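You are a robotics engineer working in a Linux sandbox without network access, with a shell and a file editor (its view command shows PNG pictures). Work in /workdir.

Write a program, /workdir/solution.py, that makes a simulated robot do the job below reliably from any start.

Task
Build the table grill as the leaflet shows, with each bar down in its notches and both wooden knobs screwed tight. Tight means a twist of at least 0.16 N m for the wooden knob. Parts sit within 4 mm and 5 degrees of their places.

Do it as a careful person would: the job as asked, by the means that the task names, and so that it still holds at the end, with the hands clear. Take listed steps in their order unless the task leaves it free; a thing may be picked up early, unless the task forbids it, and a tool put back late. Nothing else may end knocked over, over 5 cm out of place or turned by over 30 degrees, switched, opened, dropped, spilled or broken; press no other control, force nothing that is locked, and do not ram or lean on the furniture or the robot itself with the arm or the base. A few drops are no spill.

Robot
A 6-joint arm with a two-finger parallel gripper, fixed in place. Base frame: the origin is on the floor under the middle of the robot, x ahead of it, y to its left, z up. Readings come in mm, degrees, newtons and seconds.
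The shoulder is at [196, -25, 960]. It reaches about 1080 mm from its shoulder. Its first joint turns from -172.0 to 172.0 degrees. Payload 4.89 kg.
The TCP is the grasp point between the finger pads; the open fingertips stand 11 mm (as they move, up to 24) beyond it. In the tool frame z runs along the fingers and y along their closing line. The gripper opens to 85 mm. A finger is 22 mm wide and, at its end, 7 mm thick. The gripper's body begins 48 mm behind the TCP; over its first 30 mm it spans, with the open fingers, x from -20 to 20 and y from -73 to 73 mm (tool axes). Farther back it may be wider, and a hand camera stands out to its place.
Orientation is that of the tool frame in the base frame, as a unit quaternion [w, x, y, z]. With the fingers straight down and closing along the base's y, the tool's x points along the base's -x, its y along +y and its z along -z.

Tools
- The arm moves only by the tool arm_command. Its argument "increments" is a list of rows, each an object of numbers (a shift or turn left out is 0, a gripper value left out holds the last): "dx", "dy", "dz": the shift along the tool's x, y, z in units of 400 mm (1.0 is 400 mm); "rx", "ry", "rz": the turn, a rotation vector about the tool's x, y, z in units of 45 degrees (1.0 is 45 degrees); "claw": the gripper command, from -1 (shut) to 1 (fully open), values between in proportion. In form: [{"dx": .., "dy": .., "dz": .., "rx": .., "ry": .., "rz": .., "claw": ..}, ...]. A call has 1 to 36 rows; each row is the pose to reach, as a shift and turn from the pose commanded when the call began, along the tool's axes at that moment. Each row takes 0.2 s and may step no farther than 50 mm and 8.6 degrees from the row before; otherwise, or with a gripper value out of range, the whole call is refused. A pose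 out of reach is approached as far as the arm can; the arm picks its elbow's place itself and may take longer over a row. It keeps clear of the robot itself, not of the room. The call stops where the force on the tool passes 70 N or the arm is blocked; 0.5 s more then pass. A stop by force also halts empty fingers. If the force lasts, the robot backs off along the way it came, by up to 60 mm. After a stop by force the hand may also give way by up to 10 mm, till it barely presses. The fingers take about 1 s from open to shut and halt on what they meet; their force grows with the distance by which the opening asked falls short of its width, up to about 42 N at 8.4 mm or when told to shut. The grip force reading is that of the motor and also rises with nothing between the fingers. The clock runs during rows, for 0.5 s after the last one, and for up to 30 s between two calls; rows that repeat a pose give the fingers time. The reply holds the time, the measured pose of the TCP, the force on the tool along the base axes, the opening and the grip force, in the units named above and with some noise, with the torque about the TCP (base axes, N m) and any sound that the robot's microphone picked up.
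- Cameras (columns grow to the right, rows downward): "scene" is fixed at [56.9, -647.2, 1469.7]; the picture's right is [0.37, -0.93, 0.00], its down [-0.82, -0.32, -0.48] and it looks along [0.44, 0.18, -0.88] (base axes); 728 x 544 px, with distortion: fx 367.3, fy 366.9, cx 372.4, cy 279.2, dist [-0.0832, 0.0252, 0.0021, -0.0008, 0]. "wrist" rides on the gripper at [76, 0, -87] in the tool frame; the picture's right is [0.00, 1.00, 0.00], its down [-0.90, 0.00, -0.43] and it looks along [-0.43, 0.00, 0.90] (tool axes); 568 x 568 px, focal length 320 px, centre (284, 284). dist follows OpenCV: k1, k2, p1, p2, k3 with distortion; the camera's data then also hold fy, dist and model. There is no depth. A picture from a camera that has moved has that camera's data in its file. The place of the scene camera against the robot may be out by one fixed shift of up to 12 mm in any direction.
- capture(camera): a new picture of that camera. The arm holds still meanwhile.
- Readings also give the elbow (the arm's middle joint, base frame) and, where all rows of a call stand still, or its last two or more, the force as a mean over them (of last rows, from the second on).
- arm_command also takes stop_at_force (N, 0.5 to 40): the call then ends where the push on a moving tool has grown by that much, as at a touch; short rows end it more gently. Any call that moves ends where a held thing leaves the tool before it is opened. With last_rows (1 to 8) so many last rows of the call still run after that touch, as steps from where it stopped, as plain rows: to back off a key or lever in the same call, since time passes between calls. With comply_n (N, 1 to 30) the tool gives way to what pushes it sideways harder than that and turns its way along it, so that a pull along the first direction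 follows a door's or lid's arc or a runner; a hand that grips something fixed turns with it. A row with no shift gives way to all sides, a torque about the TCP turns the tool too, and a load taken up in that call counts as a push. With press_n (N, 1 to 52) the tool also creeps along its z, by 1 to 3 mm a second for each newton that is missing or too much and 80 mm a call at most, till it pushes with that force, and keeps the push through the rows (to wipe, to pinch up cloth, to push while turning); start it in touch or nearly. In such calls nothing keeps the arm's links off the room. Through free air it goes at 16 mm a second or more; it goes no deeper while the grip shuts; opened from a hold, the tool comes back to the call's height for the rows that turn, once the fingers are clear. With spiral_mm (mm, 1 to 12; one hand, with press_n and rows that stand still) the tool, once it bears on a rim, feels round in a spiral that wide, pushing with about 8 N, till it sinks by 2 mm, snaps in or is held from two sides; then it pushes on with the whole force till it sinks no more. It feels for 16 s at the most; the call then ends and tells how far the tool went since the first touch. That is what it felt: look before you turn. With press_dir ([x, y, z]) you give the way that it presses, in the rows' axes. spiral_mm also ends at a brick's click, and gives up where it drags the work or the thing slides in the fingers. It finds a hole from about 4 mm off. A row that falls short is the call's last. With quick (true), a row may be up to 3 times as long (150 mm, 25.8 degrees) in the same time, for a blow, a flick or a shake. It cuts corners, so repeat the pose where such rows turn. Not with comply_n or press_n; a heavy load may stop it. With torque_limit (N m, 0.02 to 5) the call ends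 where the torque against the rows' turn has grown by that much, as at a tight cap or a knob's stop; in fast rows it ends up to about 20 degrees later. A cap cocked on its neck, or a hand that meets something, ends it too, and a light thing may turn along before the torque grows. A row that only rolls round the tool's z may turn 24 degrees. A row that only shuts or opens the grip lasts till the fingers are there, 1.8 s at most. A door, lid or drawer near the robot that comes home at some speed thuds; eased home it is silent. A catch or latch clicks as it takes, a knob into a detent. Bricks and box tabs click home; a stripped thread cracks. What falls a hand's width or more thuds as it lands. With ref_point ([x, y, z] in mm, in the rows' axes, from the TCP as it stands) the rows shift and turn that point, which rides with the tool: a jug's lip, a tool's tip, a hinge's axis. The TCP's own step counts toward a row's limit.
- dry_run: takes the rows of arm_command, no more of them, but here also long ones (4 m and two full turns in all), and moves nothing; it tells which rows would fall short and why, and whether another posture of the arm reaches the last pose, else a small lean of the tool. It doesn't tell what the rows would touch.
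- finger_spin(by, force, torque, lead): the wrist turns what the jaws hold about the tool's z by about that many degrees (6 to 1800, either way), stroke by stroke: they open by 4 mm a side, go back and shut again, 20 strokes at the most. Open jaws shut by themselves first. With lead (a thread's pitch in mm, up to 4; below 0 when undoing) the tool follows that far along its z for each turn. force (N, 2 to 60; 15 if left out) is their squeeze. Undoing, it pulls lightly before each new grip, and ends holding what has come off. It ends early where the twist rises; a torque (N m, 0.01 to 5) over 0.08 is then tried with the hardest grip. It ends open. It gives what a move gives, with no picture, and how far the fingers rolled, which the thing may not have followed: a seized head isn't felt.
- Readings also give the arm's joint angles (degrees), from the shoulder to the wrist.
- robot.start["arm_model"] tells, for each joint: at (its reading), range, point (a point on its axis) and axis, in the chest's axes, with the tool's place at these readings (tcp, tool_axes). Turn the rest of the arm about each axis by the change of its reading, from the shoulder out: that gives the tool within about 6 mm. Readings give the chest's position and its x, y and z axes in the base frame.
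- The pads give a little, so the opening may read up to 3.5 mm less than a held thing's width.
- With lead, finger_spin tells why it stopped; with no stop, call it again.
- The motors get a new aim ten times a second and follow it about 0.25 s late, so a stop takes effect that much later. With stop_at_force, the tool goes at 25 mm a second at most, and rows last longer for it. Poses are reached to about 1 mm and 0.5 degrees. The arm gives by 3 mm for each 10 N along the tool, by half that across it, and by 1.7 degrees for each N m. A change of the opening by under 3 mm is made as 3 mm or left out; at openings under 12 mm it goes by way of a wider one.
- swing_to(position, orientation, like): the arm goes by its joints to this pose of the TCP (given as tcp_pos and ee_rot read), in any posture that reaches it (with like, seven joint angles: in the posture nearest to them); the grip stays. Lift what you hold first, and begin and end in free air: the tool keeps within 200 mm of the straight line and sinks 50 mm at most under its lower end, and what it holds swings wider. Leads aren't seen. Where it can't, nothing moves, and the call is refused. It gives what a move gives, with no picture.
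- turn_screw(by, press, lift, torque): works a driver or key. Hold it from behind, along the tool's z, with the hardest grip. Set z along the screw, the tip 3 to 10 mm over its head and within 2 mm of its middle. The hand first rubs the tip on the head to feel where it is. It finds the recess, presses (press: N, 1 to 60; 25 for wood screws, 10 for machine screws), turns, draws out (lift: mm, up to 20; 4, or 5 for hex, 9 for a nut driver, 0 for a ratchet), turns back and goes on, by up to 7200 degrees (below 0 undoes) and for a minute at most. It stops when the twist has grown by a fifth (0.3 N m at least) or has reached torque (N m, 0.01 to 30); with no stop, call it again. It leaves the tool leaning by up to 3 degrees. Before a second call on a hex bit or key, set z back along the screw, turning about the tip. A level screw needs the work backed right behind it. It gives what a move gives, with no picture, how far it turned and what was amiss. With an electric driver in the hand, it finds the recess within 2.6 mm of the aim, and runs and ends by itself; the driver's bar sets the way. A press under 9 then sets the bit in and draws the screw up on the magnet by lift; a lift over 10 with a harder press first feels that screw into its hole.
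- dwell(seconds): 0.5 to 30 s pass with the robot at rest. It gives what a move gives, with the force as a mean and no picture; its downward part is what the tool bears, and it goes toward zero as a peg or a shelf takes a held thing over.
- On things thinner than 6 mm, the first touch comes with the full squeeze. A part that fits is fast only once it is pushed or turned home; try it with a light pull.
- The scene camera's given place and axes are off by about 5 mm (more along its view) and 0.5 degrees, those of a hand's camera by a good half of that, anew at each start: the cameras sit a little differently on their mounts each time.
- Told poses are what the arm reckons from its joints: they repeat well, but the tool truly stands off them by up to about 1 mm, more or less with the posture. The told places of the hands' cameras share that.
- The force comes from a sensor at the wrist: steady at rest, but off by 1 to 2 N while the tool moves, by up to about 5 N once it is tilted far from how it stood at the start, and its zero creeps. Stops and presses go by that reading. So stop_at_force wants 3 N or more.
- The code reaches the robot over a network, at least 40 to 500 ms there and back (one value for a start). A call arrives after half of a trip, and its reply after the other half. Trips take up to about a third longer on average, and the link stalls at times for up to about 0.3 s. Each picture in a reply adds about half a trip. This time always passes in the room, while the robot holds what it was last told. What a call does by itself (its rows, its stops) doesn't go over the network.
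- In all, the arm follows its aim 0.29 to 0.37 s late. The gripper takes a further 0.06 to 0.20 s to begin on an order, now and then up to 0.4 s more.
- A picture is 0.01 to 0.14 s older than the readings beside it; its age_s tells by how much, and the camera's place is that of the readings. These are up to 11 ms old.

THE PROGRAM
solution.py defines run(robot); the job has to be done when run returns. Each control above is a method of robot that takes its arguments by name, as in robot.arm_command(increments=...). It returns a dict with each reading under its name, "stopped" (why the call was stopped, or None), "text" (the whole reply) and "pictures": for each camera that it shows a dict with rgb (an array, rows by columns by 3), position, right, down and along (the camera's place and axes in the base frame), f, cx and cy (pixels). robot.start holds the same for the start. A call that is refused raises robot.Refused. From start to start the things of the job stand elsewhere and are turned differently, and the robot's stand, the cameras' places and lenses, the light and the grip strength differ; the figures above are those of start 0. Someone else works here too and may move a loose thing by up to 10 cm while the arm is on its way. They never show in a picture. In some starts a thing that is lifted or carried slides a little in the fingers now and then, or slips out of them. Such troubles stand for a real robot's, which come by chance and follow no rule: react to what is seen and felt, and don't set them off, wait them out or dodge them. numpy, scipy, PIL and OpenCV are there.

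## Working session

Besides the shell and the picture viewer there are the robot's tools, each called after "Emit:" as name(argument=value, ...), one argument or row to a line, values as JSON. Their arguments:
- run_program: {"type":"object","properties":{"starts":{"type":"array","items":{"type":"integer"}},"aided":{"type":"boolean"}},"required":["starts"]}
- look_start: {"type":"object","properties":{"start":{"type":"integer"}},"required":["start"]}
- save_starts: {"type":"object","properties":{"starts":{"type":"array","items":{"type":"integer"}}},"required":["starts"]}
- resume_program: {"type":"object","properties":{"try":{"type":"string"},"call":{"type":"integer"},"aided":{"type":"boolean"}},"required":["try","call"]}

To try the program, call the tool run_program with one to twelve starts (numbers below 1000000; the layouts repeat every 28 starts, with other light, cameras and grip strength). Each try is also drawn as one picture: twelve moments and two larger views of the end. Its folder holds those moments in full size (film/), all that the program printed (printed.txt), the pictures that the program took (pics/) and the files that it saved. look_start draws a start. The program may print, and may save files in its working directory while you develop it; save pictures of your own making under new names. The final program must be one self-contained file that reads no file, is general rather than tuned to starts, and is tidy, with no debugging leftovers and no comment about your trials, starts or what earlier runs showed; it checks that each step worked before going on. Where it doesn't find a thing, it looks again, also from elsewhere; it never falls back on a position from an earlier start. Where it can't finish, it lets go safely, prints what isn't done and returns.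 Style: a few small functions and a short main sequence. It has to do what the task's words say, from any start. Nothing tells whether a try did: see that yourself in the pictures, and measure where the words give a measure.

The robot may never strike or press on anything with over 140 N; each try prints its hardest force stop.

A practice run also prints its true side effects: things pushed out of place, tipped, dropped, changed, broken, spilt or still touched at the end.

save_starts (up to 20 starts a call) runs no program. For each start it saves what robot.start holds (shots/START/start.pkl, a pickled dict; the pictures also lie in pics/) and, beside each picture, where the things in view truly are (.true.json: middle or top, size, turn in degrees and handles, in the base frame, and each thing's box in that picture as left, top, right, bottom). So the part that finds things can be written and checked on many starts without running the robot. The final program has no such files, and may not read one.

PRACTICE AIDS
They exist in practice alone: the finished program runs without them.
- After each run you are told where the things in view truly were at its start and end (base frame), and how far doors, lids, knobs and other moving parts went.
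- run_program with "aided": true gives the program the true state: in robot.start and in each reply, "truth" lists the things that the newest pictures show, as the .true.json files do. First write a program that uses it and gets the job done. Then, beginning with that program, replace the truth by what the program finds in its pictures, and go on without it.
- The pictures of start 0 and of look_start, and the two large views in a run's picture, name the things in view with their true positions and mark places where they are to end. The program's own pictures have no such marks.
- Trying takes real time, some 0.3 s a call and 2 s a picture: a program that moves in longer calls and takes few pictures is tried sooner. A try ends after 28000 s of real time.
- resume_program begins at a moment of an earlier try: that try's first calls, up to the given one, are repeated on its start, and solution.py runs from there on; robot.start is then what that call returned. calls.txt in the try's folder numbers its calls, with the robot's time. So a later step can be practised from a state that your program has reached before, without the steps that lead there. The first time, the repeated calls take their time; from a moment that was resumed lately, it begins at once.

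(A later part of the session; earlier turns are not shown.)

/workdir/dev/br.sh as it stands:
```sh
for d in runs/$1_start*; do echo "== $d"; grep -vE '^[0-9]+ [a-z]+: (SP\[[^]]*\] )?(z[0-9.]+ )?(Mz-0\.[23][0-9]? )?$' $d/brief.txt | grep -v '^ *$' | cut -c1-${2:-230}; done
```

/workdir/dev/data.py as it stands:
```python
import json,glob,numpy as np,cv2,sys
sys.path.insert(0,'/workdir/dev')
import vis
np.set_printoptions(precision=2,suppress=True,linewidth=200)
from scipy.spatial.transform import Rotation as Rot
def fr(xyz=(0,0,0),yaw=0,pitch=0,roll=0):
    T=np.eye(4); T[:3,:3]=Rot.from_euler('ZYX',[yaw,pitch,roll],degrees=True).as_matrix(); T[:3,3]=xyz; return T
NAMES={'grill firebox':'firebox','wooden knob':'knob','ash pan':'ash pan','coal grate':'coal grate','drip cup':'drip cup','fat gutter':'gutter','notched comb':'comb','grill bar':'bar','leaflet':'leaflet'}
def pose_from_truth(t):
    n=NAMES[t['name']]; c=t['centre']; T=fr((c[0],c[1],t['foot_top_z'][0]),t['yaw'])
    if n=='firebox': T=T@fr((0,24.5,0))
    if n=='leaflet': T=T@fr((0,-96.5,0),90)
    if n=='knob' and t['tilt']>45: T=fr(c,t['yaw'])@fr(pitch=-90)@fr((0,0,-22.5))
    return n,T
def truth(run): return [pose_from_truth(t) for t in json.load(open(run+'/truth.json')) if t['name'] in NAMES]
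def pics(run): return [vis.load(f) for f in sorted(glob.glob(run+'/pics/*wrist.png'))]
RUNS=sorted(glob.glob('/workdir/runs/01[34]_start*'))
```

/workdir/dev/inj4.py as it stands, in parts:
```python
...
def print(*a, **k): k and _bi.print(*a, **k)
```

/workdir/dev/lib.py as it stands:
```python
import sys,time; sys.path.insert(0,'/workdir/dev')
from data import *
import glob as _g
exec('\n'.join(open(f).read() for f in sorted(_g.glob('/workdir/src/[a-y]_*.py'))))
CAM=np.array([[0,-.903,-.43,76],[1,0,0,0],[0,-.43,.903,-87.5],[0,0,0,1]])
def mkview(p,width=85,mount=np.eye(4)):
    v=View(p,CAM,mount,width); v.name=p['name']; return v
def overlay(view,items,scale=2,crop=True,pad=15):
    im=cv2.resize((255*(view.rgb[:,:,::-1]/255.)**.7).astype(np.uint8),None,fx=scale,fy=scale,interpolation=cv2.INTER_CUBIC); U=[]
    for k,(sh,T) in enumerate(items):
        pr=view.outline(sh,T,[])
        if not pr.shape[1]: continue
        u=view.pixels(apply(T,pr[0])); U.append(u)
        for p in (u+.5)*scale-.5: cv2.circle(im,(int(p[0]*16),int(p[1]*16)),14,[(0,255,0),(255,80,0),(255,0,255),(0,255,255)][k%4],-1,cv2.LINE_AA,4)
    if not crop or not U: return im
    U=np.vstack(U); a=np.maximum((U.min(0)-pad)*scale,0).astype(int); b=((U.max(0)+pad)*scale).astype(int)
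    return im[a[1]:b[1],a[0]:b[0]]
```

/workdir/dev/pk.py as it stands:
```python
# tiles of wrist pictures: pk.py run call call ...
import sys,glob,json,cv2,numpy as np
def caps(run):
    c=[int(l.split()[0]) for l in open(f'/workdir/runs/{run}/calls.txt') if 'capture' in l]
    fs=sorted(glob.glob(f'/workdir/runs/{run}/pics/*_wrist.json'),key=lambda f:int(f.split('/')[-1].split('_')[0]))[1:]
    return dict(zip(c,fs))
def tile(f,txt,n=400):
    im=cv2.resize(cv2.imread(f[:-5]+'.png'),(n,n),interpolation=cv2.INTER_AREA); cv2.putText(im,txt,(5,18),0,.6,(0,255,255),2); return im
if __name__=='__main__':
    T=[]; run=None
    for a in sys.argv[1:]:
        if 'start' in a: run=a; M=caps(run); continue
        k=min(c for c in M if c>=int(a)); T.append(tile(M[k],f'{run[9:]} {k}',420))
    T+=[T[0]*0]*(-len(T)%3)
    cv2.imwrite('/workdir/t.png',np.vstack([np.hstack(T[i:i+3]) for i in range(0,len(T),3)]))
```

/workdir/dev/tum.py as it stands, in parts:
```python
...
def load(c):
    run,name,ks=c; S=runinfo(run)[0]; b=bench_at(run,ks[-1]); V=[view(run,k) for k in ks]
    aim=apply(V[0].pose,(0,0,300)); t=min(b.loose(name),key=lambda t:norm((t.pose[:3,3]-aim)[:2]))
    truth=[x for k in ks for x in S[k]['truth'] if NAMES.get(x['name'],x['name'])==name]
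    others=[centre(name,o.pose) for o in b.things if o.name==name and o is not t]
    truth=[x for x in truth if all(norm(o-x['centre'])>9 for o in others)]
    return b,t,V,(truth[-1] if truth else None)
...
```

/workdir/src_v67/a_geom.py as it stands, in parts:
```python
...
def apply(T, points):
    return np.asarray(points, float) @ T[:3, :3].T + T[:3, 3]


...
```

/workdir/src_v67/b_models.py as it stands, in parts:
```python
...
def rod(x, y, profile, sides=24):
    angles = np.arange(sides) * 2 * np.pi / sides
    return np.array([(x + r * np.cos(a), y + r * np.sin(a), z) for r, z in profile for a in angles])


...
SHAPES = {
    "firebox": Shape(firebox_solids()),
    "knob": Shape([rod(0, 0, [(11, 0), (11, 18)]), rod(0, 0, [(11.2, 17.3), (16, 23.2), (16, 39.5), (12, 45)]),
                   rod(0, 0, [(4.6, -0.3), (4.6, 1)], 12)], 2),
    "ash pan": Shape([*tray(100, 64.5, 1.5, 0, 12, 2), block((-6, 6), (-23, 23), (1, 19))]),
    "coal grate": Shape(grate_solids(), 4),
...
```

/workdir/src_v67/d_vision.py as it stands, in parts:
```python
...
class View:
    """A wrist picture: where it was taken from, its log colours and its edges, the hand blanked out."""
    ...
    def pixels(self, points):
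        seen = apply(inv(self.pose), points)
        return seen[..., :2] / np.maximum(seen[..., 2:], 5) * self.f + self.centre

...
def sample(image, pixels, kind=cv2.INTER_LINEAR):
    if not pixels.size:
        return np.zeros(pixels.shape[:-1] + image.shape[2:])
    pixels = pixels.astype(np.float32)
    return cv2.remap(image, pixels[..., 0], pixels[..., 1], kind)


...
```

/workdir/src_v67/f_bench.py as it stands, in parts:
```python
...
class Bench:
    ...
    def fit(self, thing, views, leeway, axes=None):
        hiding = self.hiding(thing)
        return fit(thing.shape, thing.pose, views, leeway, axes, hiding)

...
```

```bash
cd /workdir && cat src/*.py | sed -n 1300,1580p; cat dev/cupv.py; cat dev/br2.sh dev/mk4.sh dev/inj4.py dev/log.py
```

```text
    taken = bench.obstacles(bar, rack)
    notches = sorted(product(NOTCHES, (0, 28, -28)),
                     key=lambda at: norm(apply(rack.pose, (*at, 30)) - bar.pose[:3, 3]) + abs(at[1]))
    poses = [rack.pose @ frame((x, y, 30)) for x, y in notches]
    return [T for T in poses if bar.shape.distance(apply(inv(T), taken)).min() > 5]


def places(bench, thing):
    """Poses, best first, at which a part may be laid down for a new grasp."""
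    name = thing.name
    if name == "comb":
        flat = frame((0, 0, 55), roll=-90)
        racks = bench.loose("rack") if len(bench.loose("bar")) == COUNTS["bar"] else []
        return [rack.pose @ frame(yaw=yaw) @ frame((0, 64 + 12 * (yaw % 180 > 0), 0)) @ flat
                for rack in racks for yaw in range(0, 360, 90)]
    on_table = [T for angle in ROLLS.get(name, (0,)) for T in free_places(bench, thing, angle)]
    if name == "bar":
        notches = free_notches(bench, thing)
        return [*notches, *on_table, *(raised(rolled(name, T, 180), 10) for T in notches)]
    return on_table


def detour(bench, thing, goals):
    """A way to lay the part where a grasp for its seat can take it or, if it lies upside down, to turn it part way.
    If need be, a long part is let go of before it is rolled all the way."""
    name, obstacles, level = thing.name, bench.obstacles(thing), bench.level
    starts, options = fresh_picks(bench, thing, obstacles), places(bench, thing) if goals else []
    for give, place in product((0, 10, 20, 30, 38) if name in LONG else (0,), options):
        poses = [raised(rolled(name, place, angle), give / 5) for angle in {give, -give}]
        way = best_way(starts, ways(name, poses, obstacles, level, starts))
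        if way and (thing.pose[2, 2] < -0.8 or picks(name, place, obstacles, level, goals)):
            return way


def fresh_picks(bench, thing, obstacles, grasps=None):
    """The ways to take the thing and nothing else, with those made dearer that have failed on it."""
    found = {g: (cost + 70 * thing.missed.count(g.spot), T)
             for g, (cost, T) in picks(thing.name, thing.pose, obstacles, bench.level, grasps).items()
             if not between_pads(g, T, obstacles)}
    return found if found or grasps or thing.name != "knob" else fresh_picks(bench, thing, obstacles, ASKEW)


def hop(bench, bar, starts, goals):
    """Nips a bar and moves it to the next notch or out of its row, where the fingers have room. False if it can't."""
    arm, obstacles, level = bench.arm, bench.obstacles(bar), bench.level
    for place in free_notches(bench, bar):
        shift = frame(place[:3, 3] - bar.pose[:3, 3])
        if norm(shift[:2, 3]) >= 55 or abs(shift[2, 3]) >= 3 or bar.pose[2, 2] <= 0.99:
            continue
        nips = {g: way for g, way in starts.items()
                if approach_cost(g, shift @ way[1], LIFT, obstacles, level) < np.inf}
        if nips and picks("bar", place, obstacles, level, goals):
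            grab(bench, bar, *best_way(nips, nips)[:2])
            shift = frame((*(place - bar.source)[:2, 3], 0))
            height = 19 if abs(shift[:3, 3] @ place[:3, 0]) > 5 else 9
            up = raised(arm.aim, height)
            kept = arm.follow([*line(arm.aim, up, 10), up, *line(up, shift @ up, 10), shift @ up,
                               *line(shift @ up, raised(shift @ up, 2 - height), 10)])
            let_go(bench, bar.grasp.opening)
            bar.pose, bar.source = place, None if kept else place
            return True
    return False


def free_slides(bench, thing):
    """Level shifts that keep a part on the table, run it into nothing and leave its middle in the open.
    Short ones come first, and those that bring it well in reach."""
    def sunk(T):
        return sum((shape.distance(apply(inv(P) @ T, thing.shape.skin[::2])) < -1).sum() for shape, P in others)

    others, shifts = [(shape, P) for shape, P in bench.others(thing) if norm((P - thing.pose)[:2, 3]) < 450], []
    allowed, rim = sunk(thing.pose) + 2, max(astray(bench, thing, thing.pose), 25)
    taken = bench.obstacles(thing)[:, :2]
    for yaw in range(0, 360, 15):
        for length in range(10, 200, 10):
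            shift = frame(apply(frame(yaw=heading(thing.name, thing.pose) + yaw), (length, 0, 0)))
            if sunk(T := shift @ thing.pose) > allowed or astray(bench, thing, T) > rim:
                break
            if length in range(40, 200, 30) and norm(taken - apply(T, thing.shape.middle)[:2], axis=1).min() > 22:
                shifts.append((length + 2 * max(radius(T), 960), shift))
    return [shift for _, shift in sorted(shifts, key=lambda entry: entry[0])]


def presses(bench, thing):
    """The ways to press on a flat part with the shut fingers, and their costs. Those tried before are dearer."""
    shape, level = thing.shape, bench.level
    ground = frame((*apply(thing.pose, shape.middle)[:2], level), heading(thing.name, thing.pose))
    spots = np.maximum(np.ptp(shape.points, axis=0) / 2 - 14, 0) * block((-1, -0.5, 0, 0.5, 1), (-1, 0, 1), (0,))
    ahead, standing = bearing(thing.pose) - heading(thing.name, thing.pose), apply(thing.pose, shape.points)
    obstacles = np.r_[bench.obstacles(thing), standing[standing[:, 2] > level + 14]]
    options = [Grasp((x, y, 4 + dip(tilt)), 0, 0, ahead + yaw, tilt, base=ground)
               for x, y, _ in np.unique(spots, axis=0) for yaw, tilt in PRESSING]
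    costs = {g: approach_cost(g, g.pose, LIFT, obstacles, level) for g in options}
    return {g: cost + 70 * thing.missed.count(g.spot) for g, cost in costs.items() if cost < np.inf}


def best_slide(bench, thing):
    """A press and a shift that bring a flat part to where it can be grasped, or None.
    A press on the line of the shift, and well ahead, turns the part least."""
    obstacles, costs, middle = bench.obstacles(thing), presses(bench, thing), apply(thing.pose, thing.shape.middle)
    for shift in free_slides(bench, thing)[:30]:
        along = inv(frame(middle, np.degrees(np.arctan2(shift[1, 3], shift[0, 3]))))
        tips = {g: apply(along @ g.pose, (0, 0, fingertip(0))) for g in costs}
        ranked = sorted(costs, key=lambda g: costs[g] + 5 * abs(tips[g][1]) - tips[g][0] / 2)
        clear = (g for g in ranked
                 if all(clearance(T, 0, obstacles, bench.level) > 1 for T in line(g.pose, shift @ g.pose, 15)))
        if picks(thing.name, shift @ thing.pose, obstacles, bench.level) and (g := next(clear, None)):
            return g, shift


def haul(bench, thing, g, shift):
    """Slides a flat part over the table, with the shut fingers pressing on it."""
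    arm = bench.arm
    hover(bench, g, g.pose)
    arm.feel(raised(g.pose, 25), raised(g.pose, -8))
    arm.press(line(arm.aim, shift @ arm.aim, 6), 12, stop_at_force=25)
    thing.pose = thing.source = frame((*(arm.pose - g.pose)[:2, 3], 0)) @ thing.pose
    thing.missed.append(g.spot)
    arm.move(raised(arm.aim, 25))


def bring(bench, name, seat):
    """Takes the next part of this name to its seat, or, if no one firm grasp does for that, part of the way."""
    stuck = []
    for thing in sighted(bench, name):
        obstacles = bench.obstacles(thing)
        starts = fresh_picks(bench, thing, obstacles)
        goals = ways_to_seat(name, bench.box.pose, seat, obstacles, bench.level)
        direct, way = best_way(starts, goals), None
        if not direct or (name == "bar" and direct[0].cost >= SHALLOW):
            firm = [g for g in goals if g.cost < SHALLOW or name != "bar"]
            if name == "bar" and hop(bench, thing, starts, firm):
                return
            way = detour(bench, thing, firm)
        if way or direct:
            g, start, goal = way or direct
            take(bench, thing, g, start)
            if way:
                return set_down(bench, goal @ inv(g.pose))
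            put(bench, inv(bench.box.pose) @ goal @ inv(g.pose))
            thing.seat, thing.views = seat, [bench.look()]
            return
        if name in (*FLAT, "comb") and thing.pose[2, 3] < bench.level + 25:
            stuck.append(thing)
    for thing in stuck:
        if slide := best_slide(bench, thing):
            return haul(bench, thing, *slide)
    raise Mishap(f"no {name} could be found and grasped")


def tighten(bench, knob):
    """Screws down a knob that stands on its stud, and proves the twist."""
    arm = bench.arm
    standing = bench.box.pose @ raised(knob.seat, 8)
    holds = ways("knob", [standing], bench.obstacles(knob), bench.level, GRASPS["knob"][:2])
    if not holds:
        raise Mishap("the knob is out of reach")
    g, T, _ = best_way(holds, holds)
    take_hold(bench, knob, g, T)
    for _ in range(5):
        arm.note(bench.robot.finger_spin(by=1080, force=20, lead=1.25, torque=TWIST), 1)
        if "torque asked for" in arm.reply["text"]:
            break
    arm.grip(0)
    free = arm.follow([arm.aim @ frame(yaw=k) for k in range(2, 40, 2)], torque_limit=TWIST)
    let_go(bench, g.opening)
    if free:
        knob.seat = None
        raise Mishap("the knob turns without getting tight")
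    knob.views = [bench.look()]


def in_reach(box):
    """Whether the hand can work upright at both studs, and nearly so at the combs and the gutter."""
    spots = [((-158, 0, 160), 0), ((158, 0, 160), 0), ((0, -97, 150), 5), ((0, 50, 170), 5)]
    return all(joints(tool(apply(box, spot), bearing(box), lean)) is not None for spot, lean in spots)


def nearer_place(bench):
    """The closest pose for the firebox that has all seats in reach and leaves room round the loose things, or None."""
    box, best, result = bench.box, np.inf, None
    others = np.vstack([apply(thing.pose, thing.shape.points[::2])[:, :2] for thing in bench.things
                        if thing is not box and thing.seat is None and thing.name != "stand"])
    for yaw, way in product(range(-24, 25, 4), range(-45, 46, 15)):
        shifts = (frame(apply(frame(yaw=bearing(box.pose) + way), (-length, 0, 0))) for length in range(0, 200, 3))
        T = next((T for shift in shifts if in_reach(outward(T := shift @ box.pose @ frame(yaw=yaw), 6))), None)
        if T is not None:
            gaps = [cdist(apply(P, box.shape.points[::4])[:, :2], others).min() for P in line(box.pose, T, 20)]
            cost = norm(T[:3, 3] - box.pose[:3, 3]) + abs(yaw) / 2 - min(gaps[-1], 35)
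            if min(gaps) > 8 and cost < best:
                best, result = cost, T
    return result


def draw_firebox(bench, goal):
    """Slides the firebox by its wall. The wall gives in the jaws, so the hand turns a little farther."""
    box, arm, g = bench.box, bench.arm, GRASPS["firebox"][0]
    options = [box.pose @ frame(yaw=yaw) @ g.pose @ frame(yaw=flip) for yaw in (0, 180) for flip in (0, 180)]
    T = min(options, key=lambda T: radius(T) + approach_cost(g, T, LIFT, bench.obstacles(), bench.level))
    take_hold(bench, box, g, T)
    grip, give = inv(arm.aim) @ box.pose, np.clip(unscrew(inv(box.pose) @ goal)[5], -3, 3)
    arm.follow(line(arm.aim, goal @ inv(grip) @ frame(yaw=-give), 4, 1.5), stop_at_force=25)
    box.pose = frame((*(arm.aim @ grip)[:2, 3], bench.level), unscrew(arm.aim @ grip)[5])
    let_go(bench, g.opening)
    bench.rise()
    box.pose, _ = bench.fit(box, [bench.look_at(box.pose)], (15, 15, 0, 0, 0, 8))


def inspect(bench, thing):
    """Checks that the part and its like are seated, from more sides if in doubt. One that isn't counts as loose."""
    bench.rise()
    views = [*thing.views, bench.look_at(bench.box.pose)]
    see_firebox(bench, views)
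    for part in [part for part in bench.things if part.name == thing.name and part.seat is not None]:
        for doubt in (0.035, 0.05):
            (_, there), (T, best) = (bench.fit(part, views, [leeway] * 6) for leeway in (0.7, 5))
            part.checked = there > 0.35 and (best < there + doubt or np.abs(unscrew(inv(part.pose) @ T)).max() < 2.5)
            if part.checked or len(views) > 2:
                break
            views += [bench.look_at(bench.box.pose, turn) for turn in (-80, 80)]
        if not part.checked and part.name != "knob":
            seen = best > PROOF.get(part.name, 0.55) + 0.03
            part.seat, part.pose, part.source = (None, T, None) if seen else (None, part.pose, T)
    if not thing.checked:
        raise Mishap(f"the {thing.name} isn't in its seat")


def build_in(bench, name, seat):
    free_hand(bench)
    if bench.box.source is not None:
        see_firebox(bench, [bench.look_at(bench.box.pose)])
    for _ in range(3):
        if name == "knob" and not in_reach(outward(bench.box.pose, 1)) and (goal := nearer_place(bench)) is not None:
            draw_firebox(bench, goal)
    if not bench.seated(seat):
        bring(bench, name, seat)
    if thing := bench.seated(seat):
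        if name == "knob":
            bench.rise()
            tighten(bench, thing)
        inspect(bench, thing)


# ---------------------------------------------------------------- the job

def get_bearings(bench):
    find_firebox(bench)
    for side in (1, -1):
        if missing(bench):
            survey(bench, side)


def attempt(action, bench, *details):
    try:
        action(bench, *details)
        return True
    except (Mishap, bench.robot.Refused, IndexError, ValueError) as trouble:
        print("Setback:", trouble)
        return False


def undone(bench):
    return [i for i, (_, seat) in enumerate(STEPS) if not (bench.seated(seat) and bench.seated(seat).checked)]


def run(robot):
    bench, tries = Bench(robot), [0] * len(STEPS)
    if attempt(get_bearings, bench) or attempt(get_bearings, bench):
        while (steps := undone(bench)) and tries[steps[0]] < 14:
            tries[steps[0]] += 1 if attempt(build_in, bench, *STEPS[steps[0]]) else 2
    attempt(free_hand, bench) or attempt(free_hand, bench)
    left = [STEPS[i][0] for i in undone(bench)]
    print("Not built in: " + ", ".join(left) if left else "The grill is built.")
import sys,pickle,re,glob
from lib import *
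from pk import caps
def samples():
    for d in sorted(glob.glob('/workdir/runs/06[67]_start*')):
        run=d.split('/')[-1]; S=pickle.load(open(d+'/states.pkl','rb')); M=caps(run); L=open(d+'/log.txt').read().split('\n')
        for l in L:
            if 'fit drip cup 1 4 ' in l and re.search(r'tilt(8[5-9]|9\d)$',l):
                k=int(l.split()[0]); st=S[k]; p=json.load(open(M[k])); p=dict(p.get('camera',p)); p['rgb']=cv2.imread(M[k][:-5]+'.png')[:,:,::-1]
                v=View(p,st['camera'],st['mount'],st['width']); T=next(t[1] for t in st['things'] if t[0]=='drip cup')
                T,e=fit(SHAPES['drip cup'],T,[v],(4,4,.5,0,0,2)); yield run,k,v,T
if __name__=='__main__':
    I=[]
    for run,k,v,T in samples():
        c=v.pixels(apply(T,(0,0,20))).astype(int); im=v.rgb[c[1]-55:c[1]+55,c[0]-55:c[0]+55,::-1].astype(np.uint8); im=cv2.resize(im,(200,200),interpolation=cv2.INTER_CUBIC)
        E=[evidence(P,outlines_of(SHAPES['drip cup'],P,[v])) for P in (rolled('drip cup',T,180),T)]
        cv2.putText(im,f'{run[1:3]}/{run[9:]} {k} {E[0]:.0f}/{E[1]:.0f}',(2,14),0,.5,(0,255,255),1); I.append(im)
    I+=[I[0]*0]*(-len(I)%6); cv2.imwrite('../t.png',np.vstack([np.hstack(I[i:i+6]) for i in range(0,len(I),6)]))
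sh dev/br.sh $1 400 | grep -v 'bar: z3[0-9.]* HOP *$' | sed -E 's/TUM\[[^]]*\],tilt/t/g; s/\[[0-9]+ heard[^]]*\] //g; s/!![0-9]+ \. //; s/the hand was stopped, or lost its load,//; s/could be found and grasped//; s/SURVEY//' | tr '\n' '|' | sed 's/== runs/\n/g'; echo
cd /workdir; cat src/*.py dev/log.py dev/inj4.py > solution.py; echo "_inject($1)" >> solution.py; cd /tmp && python3 -c "import sys; sys.path.insert(0,'/workdir'); import solution"

# ---- dev: let go on the way up.  _inject({name: which picks}, steps)
def _inject(WHICH, steps=None):
    global take
    old = take; count = {}; state = SimpleNamespace(on=False)
    if steps: STEPS[:] = [STEPS[i] for i in steps]
    rise = Bench.rise
    def take(b, t, g, T):
        if not hasattr(t, 'no'): t.no = count[t.name] = count.get(t.name, -1) + 1; t.drops = WHICH.get(t.name, ()).count(t.no)
        state.on = t.drops > 0 and t.pose[2, 2] > -2
        try: old(b, t, g, T)
        finally: state.on = False
    def cut(b):
        if not state.on or not b.held: return rise(b)
        arm, t = b.arm, b.held; t.drops -= 1; rng = np.random.default_rng(int(abs(t.pose[0, 3]) * 1000))
        start, top = arm.aim, over(arm.aim, b.level); clear = drawn_in(raised(start, min(LIFT, top[2, 3] - start[2, 3])))
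        poses = [*line(start, clear, 10), *line(clear, top), top]; k = int(rng.integers(4, len(poses)))
        rows = [dict(zip(("dx", "dy", "dz", "rx", "ry", "rz"), (unscrew(inv(arm.aim) @ T) / np.repeat([400, 45], 3)).tolist()), claw=-1 if i < k else (t.grasp.width + 8) / 42.5 - 1) for i, T in enumerate(poses + [top])]
        arm.note(b.robot.arm_command(increments=rows), 1); arm.follow([arm.aim] * 2, min(t.grasp.width + 25, 85)); arm.grip(0); _b(f'DROP{_S.n}h{poses[k][2,3]-start[2,3]:.0f}')
        raise Mishap('.')
    Bench.rise = cut
_S.patience=1
def run(robot):
    try:
        b = Bench(_R(robot)); get_bearings(b)
        for name, seat in STEPS:
            try:
                for k in range(12):
                    attempt(build_in, b, name, seat)
                    if b.seated(seat) and b.seated(seat).checked: break
                else: _b('GAVEUP'); raise SystemExit
            except SystemExit:
                _S.lost = 0
                if name in ('comb', 'bar'): break
    finally: _b(f'\nEND {_S.n} t{_S.t:.0f} cpu{_time.process_time():.0f}\n')
import builtins as _bi
def print(*a, **k): k and _bi.print(*a, **k)

# ---- dev logging
from types import SimpleNamespace
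import time as _time, pickle as _pickle, json as _json
np.set_printoptions(precision=1,suppress=True,linewidth=200)
_f=open('log.txt','w',buffering=1); _S=SimpleNamespace(n=0,t=0,truth=[],depth=0,bench=None,pic=0,w=85,states={},fits=[])
_NAMES={'grill firebox':'firebox','wooden knob':'knob','fat gutter':'gutter','notched comb':'comb','grill bar':'bar'}
def _log(*a): print(f'{_S.n:3d} {_S.t:4.0f}',*a,file=_f)
_g=open('brief.txt','w',buffering=1)
def _b(x): _g.write(x+' '); _g.flush()
def _v(v): return ','.join('%.0f'%x for x in np.round(v)+0.)
def _nm(sh): return next((k for k,v in SHAPES.items() if v is sh),'?')
def _mid(name,T): return apply(T,(0,0,11.5) if name=='bar' else SHAPES[name].middle)
def _truth(name,T):
    c=_mid(name,T); L=[t for t in _S.truth if _NAMES.get(t['name'],t['name'])==name]
    return min(L,key=lambda t:norm(c-t['centre'])) if L else None
def _true(name,T):
    t=_truth(name,T); return f"true{np.array(t['centre'])-_mid(name,T)} tilt{t['tilt']}" if t else ''
class _R:
    def __init__(s,r): s.r=r; s.start=r.start; s.Refused=r.Refused
    def __getattr__(s,k):
        fn=getattr(s.r,k)
        def call(**a):
            r=fn(**a); _S.n+=1; _S.t=r.get('time',_S.t)
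            if k=='capture':
                _S.truth=r.get('truth',[]); B=_S.bench
                if B: _S.states[_S.n]=dict(offset=B.arm.offset,width=B.arm.reply['opening'],box=None if B.box is None else B.box.pose,things=[(t.name,t.pose.copy(),t.seat,t.grip if t is B.held else None) for t in B.things],mount=B.mount,camera=B.camera,level=B.level,truth=_S.truth,at=r['pictures']['wrist']['position']); _pickle.dump(_S.states,open('states.pkl','wb'))
            else:
                extra={x:v for x,v in a.items() if x not in('increments','press_dir','force','lead')}
                odd=[l for l in r['text'].split('\n') if any(w in l for w in('sound','reach','heard'))]
                if extra or r['stopped'] or odd or (k=='arm_command' and len(a['increments'])==2 and abs(r['opening']-_S.w)>1): _log('   ',k[:6],*(f'{x[:6]}={v}' for x,v in extra.items()),np.array(r['tcp_pos']),'F',np.array(r['wrist_force']),'Mz',r['moment'][2],'w',r['opening'],(r['stopped'] or '')[11:40],*[o[:200] for o in odd],*[x[-22:] for x in r['text'].split('\n') if 'first touch' in x])
                if 'spiral_mm' in a: _b('SP'+''.join(x.split(':')[1].replace(' ','') for x in r['text'].split('\n') if 'first touch' in x))
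                if 'torque_limit' in a: _b(f"Mz{r['moment'][2]}")
                if odd: _b(f'[{_S.n} '+odd[0][:60]+']')
                if r['stopped'] and (not extra or 'left the' in r['stopped']): _b(f'[{_S.n} '+r['stopped'][8:45]+' '+_v(r['tcp_pos'])+']')
            _S.w=r.get('opening',_S.w)
            return r
        return call
_fit=fit
def fit(shape,T,views,leeway,axes=None,others=()):
    P,e=_fit(shape,T,views,leeway,axes,others)
    if not _S.depth:
        A=frame(apply(T,shape.middle)) if axes is None else axes; d=unscrew(inv(A)@P@inv(T)@A)
        _log('  fit',_nm(shape),len(views),leeway[0],f'{e:.2f}',d,'hand' if axes is not None else '',_true(_nm(shape),P)); _S.fits.append((e,d))
    return P,e
def _wrap(name,quiet=False,show=None,before=None):
    fn=globals()[name]
    def w(*a,**k):
        if before: before(*a)
        if not show: _log(name,*[x if isinstance(x,str) else getattr(x,'name','') for x in a[1:]])
        _S.depth+=quiet; t=_time.process_time()
        try: r=fn(*a,**k)
        except Mishap as m:
            if not getattr(m,'told',0): m.told=1; _b(f'!!{_S.n} {m}'); _log('!! MISHAP',name,m)
            raise
        finally: _S.depth-=quiet
        if show and not _S.depth: _log(name,show(r,*a),f'cpu{_time.process_time()-t:.0f}')
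        return r
    globals()[name]=w
_lean=lambda T:'%.0f'%np.degrees(np.arccos(-T[2,2]*.99999))
_tag=lambda x:(lambda *a:_b(x))
_wrap('find',True,lambda r,b,n,*a:n+' '+' '.join(_true(n,T) for T in r))
_wrap('find_firebox',True,lambda r,b:_true('firebox',b.box.pose)+f' level {b.level:.1f}')
_wrap('tumbled',True,lambda r,b,t,v,*a:(lambda x:_b("TUM"+x[4:]) or x)('none' if r is None else ",".join(_true(t.name,r).split()).replace("[,","[").replace(",]","]")+'/%.0f'%np.degrees(np.arccos(r[2,2]*.9999))))
_wrap('sight',False,lambda r,b,t:(r or _b('unseen'),f'{t.name} {r} '+_true(t.name,t.pose))[1])
_wrap('survey',True,lambda r,b,*a:(missing(b) and _b(str(missing(b))) or '')+' '.join(t.name[:4]+str(t.pose[:2,3].round().astype(int)) for t in b.things),_tag('SURVEY'))
_wrap('detour',False,lambda r,b,t,g:f'{t.name} goals {len(g)} found {bool(r)}',_tag('DETOUR'))
_wrap('hop',False,lambda r,*a:_b('HOP'*r) or str(r)); _wrap('haul',before=_tag('HAUL')); _wrap('seek',before=_tag('SEEK')); _wrap('find_holder',True,lambda r,b,n,v:str(b.loose(HOLDERS[n])[0].pose[:2,3]))
_wrap('take',before=lambda b,t,g,T:(g.cost>=40 and _b(f'COST{g.cost:.0f}')) or _log(f'  grasp {[*GRASPS[t.name],*ASKEW].index(g)} w{g.width} lean {_lean(T)} slant {np.degrees(np.arcsin(T[2,1])):.0f} q6 {joints(T,180)[5]:.0f}'))
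_wrap('build_in',before=lambda b,n,s:_b(f'\n{_S.n} {n.split()[-1]}:'))
_wrap('set_down',before=_tag('SETDOWN'))
for _n in ('put','tighten','inspect'): _wrap(_n)
_th=take_hold
def take_hold(b,n,g,T):
    if n.name=='firebox': _b('DRAG')
    return _th(b,n,g,T)
_in=inspect
def inspect(b,t):
    _S.fits=[]
    try: _in(b,t)
    finally:
        F=_S.fits
        if F and F[0][0]<.55: _b(f'B{F[0][0]*100:.0f}')
        for (a,_),(c,d) in zip(F[1::2],F[2::2]):
            if a<.48 or c>a+.04: _b(f'V{a*100:.0f}/{c*100:.0f}({_v(d)})')
_sg=see_grip
def see_grip(bench,view):
    th=bench.held; N=view.tcp@inv(th.grasp.pose); t=_truth(th.name,N)
    if t:
        d=(np.array(t['centre'])-_mid(th.name,N))@view.tcp[:3,:3]; dt=t['tilt']-np.degrees(np.arccos(N[2,2]*.99999)); _log('  in hand true',d,round(dt))
        if norm(d)>3 or abs(dt)>2: _b(f'T({_v(d)};{dt:.0f})')
    g0=th.grip; _S.fits=[]; _sg(bench,view); (a,_),(c,d)=_S.fits[0],_S.fits[-1]
    if th.grip is not g0 or c>a+.04: _b(('SLID' if th.grip is not g0 else 'H')+f'{a*100:.0f}/{c*100:.0f}({_v(d)})')
_lo=lower
def lower(bench,seat):
    _S.fits=[]; r=_lo(bench,seat)
    if _S.fits: _b('SITS%.0f/%.0f'%(_S.fits[0][0]*100,_S.fits[1][0]*100))
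    return r
_lg=let_go
def let_go(bench,w):
    if bench.held:
        z=(inv(bench.box.pose)@bench.arm.pose@bench.held.grip)[2,3]; _log('  let go at z',round(z,1)); _b(f'z{z:.1f}')
    return _lg(bench,w)
_init=Bench.__init__
def _i(s,r): _init(s,r); _S.bench=s
Bench.__init__=_i
_run=run
def run(robot):
    try: _run(_R(robot))
    except SystemExit: print('aborted')
    finally: _b(f'\nEND {_S.n} t{_S.t:.0f} cpu{_time.process_time():.0f}\n'); _log('END cpu',round(_time.process_time()))
_at=attempt; _S.lost=0; _S.patience=1
def attempt(action,bench,*d):
    n=_S.n; ok=_at(action,bench,*d)
    _S.lost=_S.lost+1 if not ok and open('brief.txt').read().endswith('grasped ') else 0
    if _S.lost>=_S.patience: _b('ABORT'); raise SystemExit
    return ok
```

```bash
cd /workdir/dev && export OMP_NUM_THREADS=1 OPENBLAS_NUM_THREADS=1 && cat > cupv2.py <<'E'
import sys,pickle,re,glob
from lib import *
from pk import caps
def samples(pat):
    for d in sorted(glob.glob('/workdir/runs/'+pat)):
        run=d.split('/')[-1]
        try: S=pickle.load(open(d+'/states.pkl','rb'))
        except: continue
        M=caps(run); L=open(d+'/log.txt').read().split('\n')
        for l in L:
            if 'fit drip cup 1 4 ' in l:
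                k=int(l.split()[0]); st=S[k]; p=json.load(open(M[k])); p=dict(p.get('camera',p)); p['rgb']=cv2.imread(M[k][:-5]+'.png')[:,:,::-1]
                v=View(p,st['camera'],st['mount'],st['width']); T=next(t[1] for t in st['things'] if t[0]=='drip cup')
                if abs(T[2,2])>.7: continue
                T,e=fit(SHAPES['drip cup'],T,[v],(4,4,.5,0,0,2)); yield run,k,v,T
if __name__=='__main__':
    I=[]
    for run,k,v,T in samples(sys.argv[1]):
        c=v.pixels(apply(T,(0,0,20))).astype(int); im=v.rgb[c[1]-55:c[1]+55,c[0]-55:c[0]+55,::-1].astype(np.uint8); im=cv2.resize(im,(160,160),interpolation=cv2.INTER_CUBIC)
        disc = v.pixels(apply(T, rod(0, 0, [(4, 31), (8, 31), (12, 31)]))); s=sample(v.logs, disc[None]).mean(2).std()
        cv2.putText(im,f'{run[1:3]}/{run[9:]} {k} {s:.2f} {apply(inv(T), v.pose[:3, 3])[2]:.0f}',(2,14),0,.45,(0,255,255),1); I.append(im)
    I+=[I[0]*0]*(-len(I)%8); cv2.imwrite('../t.png',np.vstack([np.hstack(I[i:i+8]) for i in range(0,len(I),8)]))
E
python cupv2.py '06[678]_start*'
```

```text
(no output)
```

View /workdir/t.png

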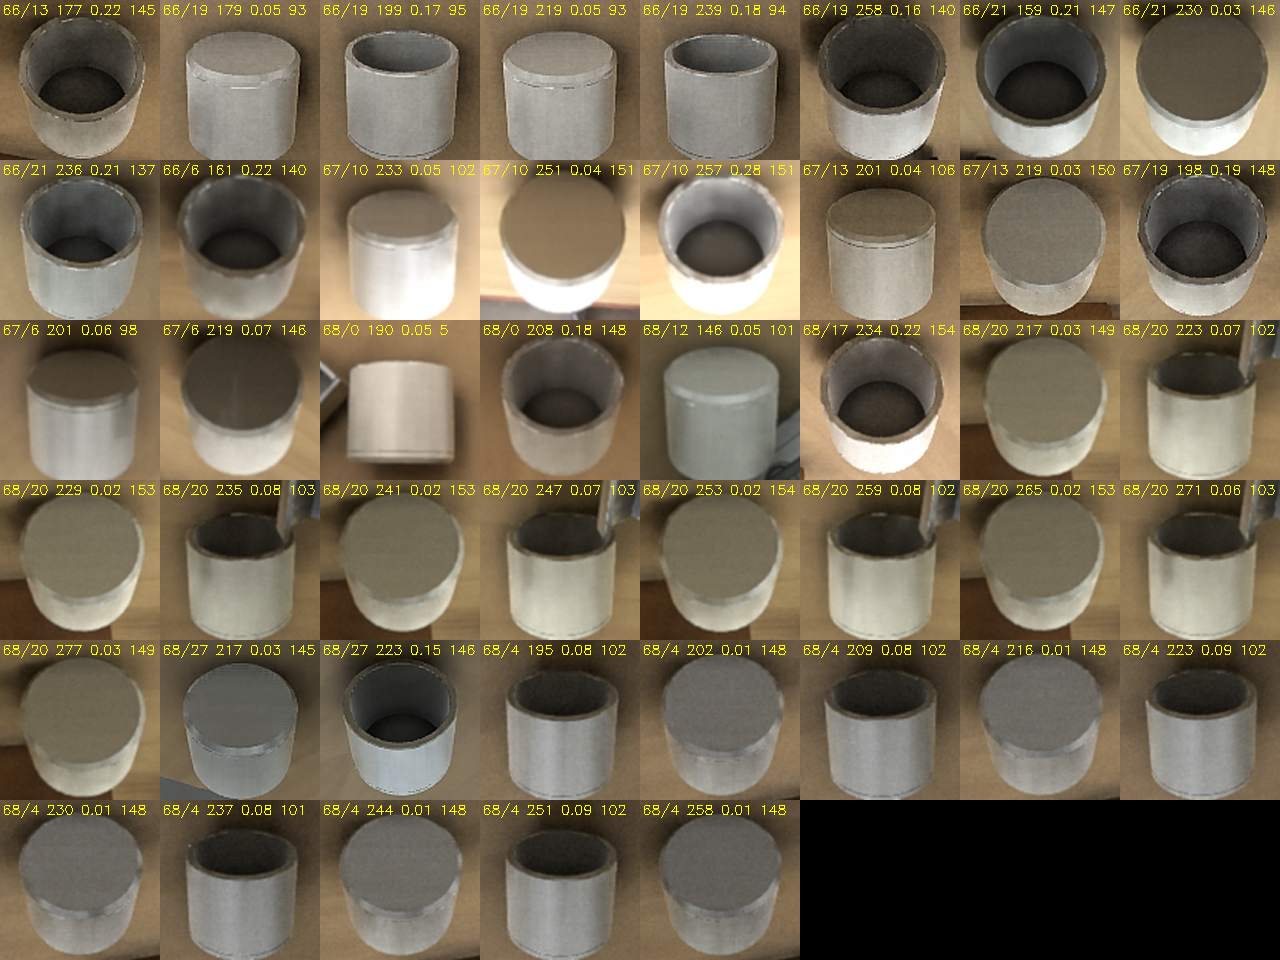

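```bash
cd /workdir/dev && export OMP_NUM_THREADS=1 OPENBLAS_NUM_THREADS=1 && cat > cupv3.py <<'E'
from cupv2 import *
B={('066_start19',179),('066_start19',219),('066_start21',230),('067_start10',233),('067_start10',251),('067_start13',201),('067_start13',219),('067_start6',201),('067_start6',219),('068_start12',146),('068_start27',217)}|{('068_start20',k) for k in (217,229,241,253,265,277)}|{('068_start4',k) for k in (202,216,230,244,258)}
R=[]
for run,k,v,T in samples('06[678]_start*'):
    h=apply(inv(T), v.pose[:3, 3])[2]
    if h<70: continue
    f=lambda prof:sample(v.logs, v.pixels(apply(T, rod(0,0,prof)))[None]).mean(2)[0]
    d=f([(4,31),(8,31),(12,31)]); a=f([(13,31)]); b=f([(16.2,31)])
    R.append(((run,k) in B,round(h),run,k,d.std(),f([(4,31),(8,31),(12,31),(14,31),(16,31)]).std(),np.median(b)-np.median(d),np.median(abs(b-a)),np.mean(abs(b-a)), np.median(abs(f([(15.8,31)])-a))))
for r in sorted(R): print(*r[:4],*['%.2f'%x for x in r[4:]])
E
python cupv3.py
```

```text
False 94 066_start19 239 0.18 0.22 0.26 0.41 0.45 0.38
False 95 066_start19 199 0.17 0.23 0.29 0.37 0.45 0.31
False 101 068_start4 237 0.08 0.17 0.36 0.29 0.36 0.31
False 102 068_start20 223 0.07 0.21 0.37 0.28 0.35 0.28
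False 102 068_start20 259 0.08 0.22 0.44 0.33 0.37 0.30
False 102 068_start4 195 0.08 0.18 0.41 0.37 0.38 0.34
False 102 068_start4 209 0.08 0.17 0.37 0.28 0.36 0.30
False 102 068_start4 223 0.09 0.18 0.38 0.32 0.37 0.32
False 102 068_start4 251 0.09 0.18 0.37 0.27 0.37 0.27
False 103 068_start20 235 0.08 0.20 0.34 0.28 0.31 0.24
False 103 068_start20 247 0.07 0.22 0.40 0.25 0.33 0.28
False 103 068_start20 271 0.06 0.21 0.38 0.25 0.32 0.28
False 137 066_start21 236 0.21 0.27 0.32 0.26 0.35 0.23
False 140 066_start19 258 0.16 0.24 0.44 0.31 0.38 0.33
False 140 066_start6 161 0.22 0.28 0.39 0.20 0.30 0.23
False 145 066_start13 177 0.22 0.28 0.47 0.23 0.30 0.16
False 146 068_start27 223 0.15 0.24 0.44 0.24 0.35 0.24
False 147 066_start21 159 0.21 0.26 0.38 0.16 0.29 0.17
False 148 067_start19 198 0.19 0.26 0.41 0.22 0.32 0.25
False 148 068_start0 208 0.18 0.25 0.37 0.32 0.40 0.31
False 151 067_start10 257 0.28 0.38 0.74 0.37 0.48 0.30
False 154 068_start17 234 0.22 0.29 0.45 0.13 0.37 0.14
True 93 066_start19 179 0.05 0.11 -0.03 0.16 0.15 0.09
True 93 066_start19 219 0.05 0.10 -0.19 0.12 0.14 0.06
True 98 067_start6 201 0.06 0.10 0.05 0.06 0.09 0.04
True 101 068_start12 146 0.05 0.09 -0.02 0.05 0.07 0.03
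True 102 067_start10 233 0.05 0.09 0.02 0.07 0.08 0.04
True 106 067_start13 201 0.04 0.09 -0.01 0.05 0.07 0.04
True 145 068_start27 217 0.03 0.13 -0.01 0.05 0.19 0.03
True 146 066_start21 230 0.03 0.09 0.02 0.08 0.15 0.04
True 146 067_start6 219 0.07 0.17 0.06 0.12 0.23 0.09
True 148 068_start4 202 0.01 0.05 -0.00 0.03 0.07 0.02
True 148 068_start4 216 0.01 0.05 -0.02 0.05 0.08 0.04
True 148 068_start4 230 0.01 0.05 0.01 0.04 0.08 0.03
True 148 068_start4 244 0.01 0.05 0.00 0.04 0.07 0.03
True 148 068_start4 258 0.01 0.06 -0.01 0.03 0.08 0.04
True 149 068_start20 217 0.03 0.14 -0.02 0.08 0.18 0.05
True 149 068_start20 277 0.03 0.13 -0.02 0.05 0.17 0.03
True 150 067_start13 219 0.03 0.16 -0.02 0.08 0.21 0.05
True 151 067_start10 251 0.04 0.11 0.01 0.09 0.15 0.06
True 153 068_start20 229 0.02 0.07 -0.00 0.08 0.11 0.06
True 153 068_start20 241 0.02 0.07 -0.01 0.07 0.10 0.04
True 153 068_start20 265 0.02 0.08 -0.00 0.06 0.11 0.04
True 154 068_start20 253 0.02 0.07 0.02 0.07 0.10 0.03
```

```bash
cd /workdir/dev && export OMP_NUM_THREADS=1 OPENBLAS_NUM_THREADS=1 && sed 's/if abs(T\[2,2\])>.7: continue/if abs(T[2,2])<.7: continue/' cupv2.py > cupv4.py && cat > cupv5.py <<'E'
from cupv4 import *
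R=[]
for run,k,v,T in samples('0[56]*_start*'):
    h=apply(inv(T), v.pose[:3, 3])[2]
    f=lambda prof:sample(v.logs, v.pixels(apply(T, rod(0,0,prof)))[None]).mean(2)[0]
    d=f([(4,31),(8,31),(12,31)]); b=f([(16.2,31)])
    R.append((round(float(np.median(b)-np.median(d)),2),round(h),run,k))
print(len(R),sorted(R)[:10])
E
python cupv5.py; cd ..; sh dev/br2.sh 068 | cut -c1-1500
```

```text
49 [(-0.06, -157, '068_start17', 215), (-0.02, -37, '065_start6', 183), (0.0, -150, '065_start19', 205), (0.0, -38, '065_start19', 278), (0.01, -154, '068_start4', 176), (0.02, -151, '065_start19', 241), (0.36, 188, '067_start10', 213), (0.42, 184, '066_start6', 141), (0.51, 161, '050_start96', 138), (0.53, 157, '054_start1031', 150)]

/068_start0| |28 knob: DETOUR DROP39h169 |39 knob: t90/91 t90/90 z74.5 Mz-0.27 |135 grate: DETOUR HAUL |144 grate: t0/1 z52.7 |169 cup: DROP180h79 |180 cup: t90/88 DETOUR SETDOWN z19.3 |198 cup: t90/89 z29.4 |222 gutter: DROP233h124 |233 gutter: t90/87 DETOUR COST100 SETDOWN z6.8 |252 gutter: t0/1 z68.5 |276 comb: DROP287h105 |287 comb: t0/1 z58.4 |340 bar: DROP351h70 |351 bar: t0/4 z101.7 |415 bar: DROP426h70 |426 bar: t0/1 z102.6 |460 bar: DROP471h133 |471 bar: t0/1 z102.2 |524 bar: DROP535h133 |535 bar: t0/1 z101.8 |END 558 t1757 cpu413|
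/068_start12| |28 knob: DROP39h81 |39 knob: t90/91 DETOUR z75.2 Mz-0.21 |78 knob: DETOUR !!81 no knob  ABORT |81 pan: SLID81/88(0,0,-5,0,0,0) z32.6 |119 cup: DROP130h119 |130 cup: t90/91 t90/90 DETOUR !!146 the drip cup lies the other way round |146 cup: DETOUR !!149 no drip cup  ABORT |149 gutter: DROP160h168 |160 gutter: t0/1 z67.9 |184 comb: DROP195h139 |195 comb: t54/54 DETOUR TUM unseen SEEK t8/8 TUM unseen t8/7 TUM unseen !!256 no comb  ABORT |END 256 t957 cpu367|
/068_start17| |28 knob: DRAG DROP50h167 |50 knob: t90/89 t90/89 DETOUR COST100 SETDOWN z19.2 |74 knob: t90/89 z75.0 Mz-0.27 |146 pan: SP[-0.2,0.2,-1.8] SITS81/47 z37.2 |187 cup: DROP198h160 |198 cup: t180/179 t180/178 DETOUR SETDOWN z19.8 |224 cup: t90/89 z28.7 |251 gutter: DROP262h125 |262 gutter: t0/4 T(0,-1,-4;-0) z65.9 |287 comb: DROP298h106 |298 comb: TUM unseen SEEK TUM t8/160 TUM unseen !!353 the hand met something above the comb |353 comb: TUM unseen SEEK TUM t8/160 TUM unseen t8/9 !!413 the hand met something above the comb |413 comb: t8/8 !!425 the hand met something above the comb |425 comb: t8/8 !!437 the hand met something above the comb |437 comb: t8/8 !!449 the hand met something above the comb |449 comb: t8/8 !!461 the hand met something above the comb |461 comb: t8/8 !!473 the hand met something above the comb |473 comb: t8/8 !!485 the hand met something above the comb |485 comb: t8/8 !!497 the hand met something above the comb |497 comb: t8/8 !!509 the hand met something above the comb |509 comb: t8/8 !!521 the hand met something above the comb GAVEUP |END 521 t2093 cpu667|
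/068_start20| |28 knob: DROP39h124 |39 knob: TUM unseen SEEK TUM TUM SLID75/83(0,0,-3,0,-2,0) z74.5 Mz-0.29 |115 knob: TUM unseen SEEK TUM TUM !!158 no knob  ABORT |196 cup: DROP207h79 |207 cup: t90/91 !!217 the drip cup lies the other way round |217 cup: DETOUR !!223 the drip cup lies the other way round |223 cup: !!229 the drip cup lies the other way round |229 cup: DETOUR !!235 the drip cup lies the other way round |235 cup: !!241 the drip cup lies the other way round |241 cup: DETOUR !!247 the drip cup lies the other way round |247 cup: !!253 the drip cup lies the other way round |253 cup: DETOUR !!259 the drip cup lies the other way round |259 cup: !!265 the drip cup lies the other way round |265 cup: DETOUR !!271 the drip cup lies the other way round |271 cup: !!277 the drip cup lies the other way round GAVEUP |277 gutter: DROP288h124 |288 gutter: t0/1 z68.4 |311 comb: DROP322h72 |322 comb: t0/1 z58.8 |345 comb: [354 in row 8: the held thing left the too 536,-6,944] !!354  as it rose |354 comb: t90/87 DETOUR !!361 no comb  ABORT |END 361 t1123 cpu334|
/068_start27| |28 knob: DROP39h81 |39 knob: t90/92 DETOUR COST100 SETDOWN z16.3 |57 knob: t90/90 z74.4 Mz-0.31 |97 knob: DETOUR SETDOWN z16.4 |111 knob: t90/90 z74.2 Mz-0.3 V0/0(0,0,0,0,0,0) |190 cup: DROP201h160 |201 cup: t90/90 t90/90 !!217 the drip cup lies the other way round |236 gutter: DROP247h167 |247 gutter: t90/89 DETOUR COST100 SETDOWN z6.2 |265 gutter: t0/1 z68.4 |288 comb: DROP299h72 |299 comb: t0/1 z59.0 |354 bar: DROP365h133 |365 bar: t0/1 z101.8 |399 bar: H80/84(1,0,-1,0,-1,0) z102.4 |429 bar: DROP440h133 |440 bar: t0/1 SLID76/85(0,0,-1,0,-1,0) z101.9 |474 bar: DROP485h101 |485 bar: t0/1 z101.9 |538 bar: DROP549h70 |549 bar: t0/1 z102.1 |END 572 t1871 cpu456|
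/068_start4| |28 knob: DROP39h81 |39 knob: t90/91 z74.4 Mz-0.3 |149 cup: DROP160h160 |160 cup: t180/179 t180/179 DETOUR SETDOWN z18.9 |184 cup: t90/90 DETOUR !!195 the drip cup lies the other way round |195 cup: !!202 the drip cup lies the other way round |202 cup: DETOUR !!209 the drip cup lies the other way round |209 cup: !!216 the drip cup lies the other way round |216 cup: DETOUR !!223 the drip cup lies the other way round |223 cup: !!230 the drip cup lies the other way round |230 cup: DETOUR !!237 the drip cup lies the other way round |237 cup: !!244 the drip cup lies the other way round |244 cup: DETOUR !!251 the drip cup lies the other way round |251 cup: !!258 the drip cup lies the other way round GAVEUP |258 gutter: DROP269h168 |269 gutter: t0/1 z68.0 |292 comb: DROP303h106 |303 comb: t0/1 z58.3 |326 comb: z63.6 V47/47(1,0,0,0,0,0) |356 bar: DROP367h101 |367 bar: t0/1 z101.6 |431 bar: DROP442h70 |442 bar: t0/1 z101.5 |476 bar: DROP487h70 |487 bar: t0/1 z102.2 |540 bar: DROP551h101 |551 bar: t0/1 z102.6 |END 574 t1825 cpu384|
```

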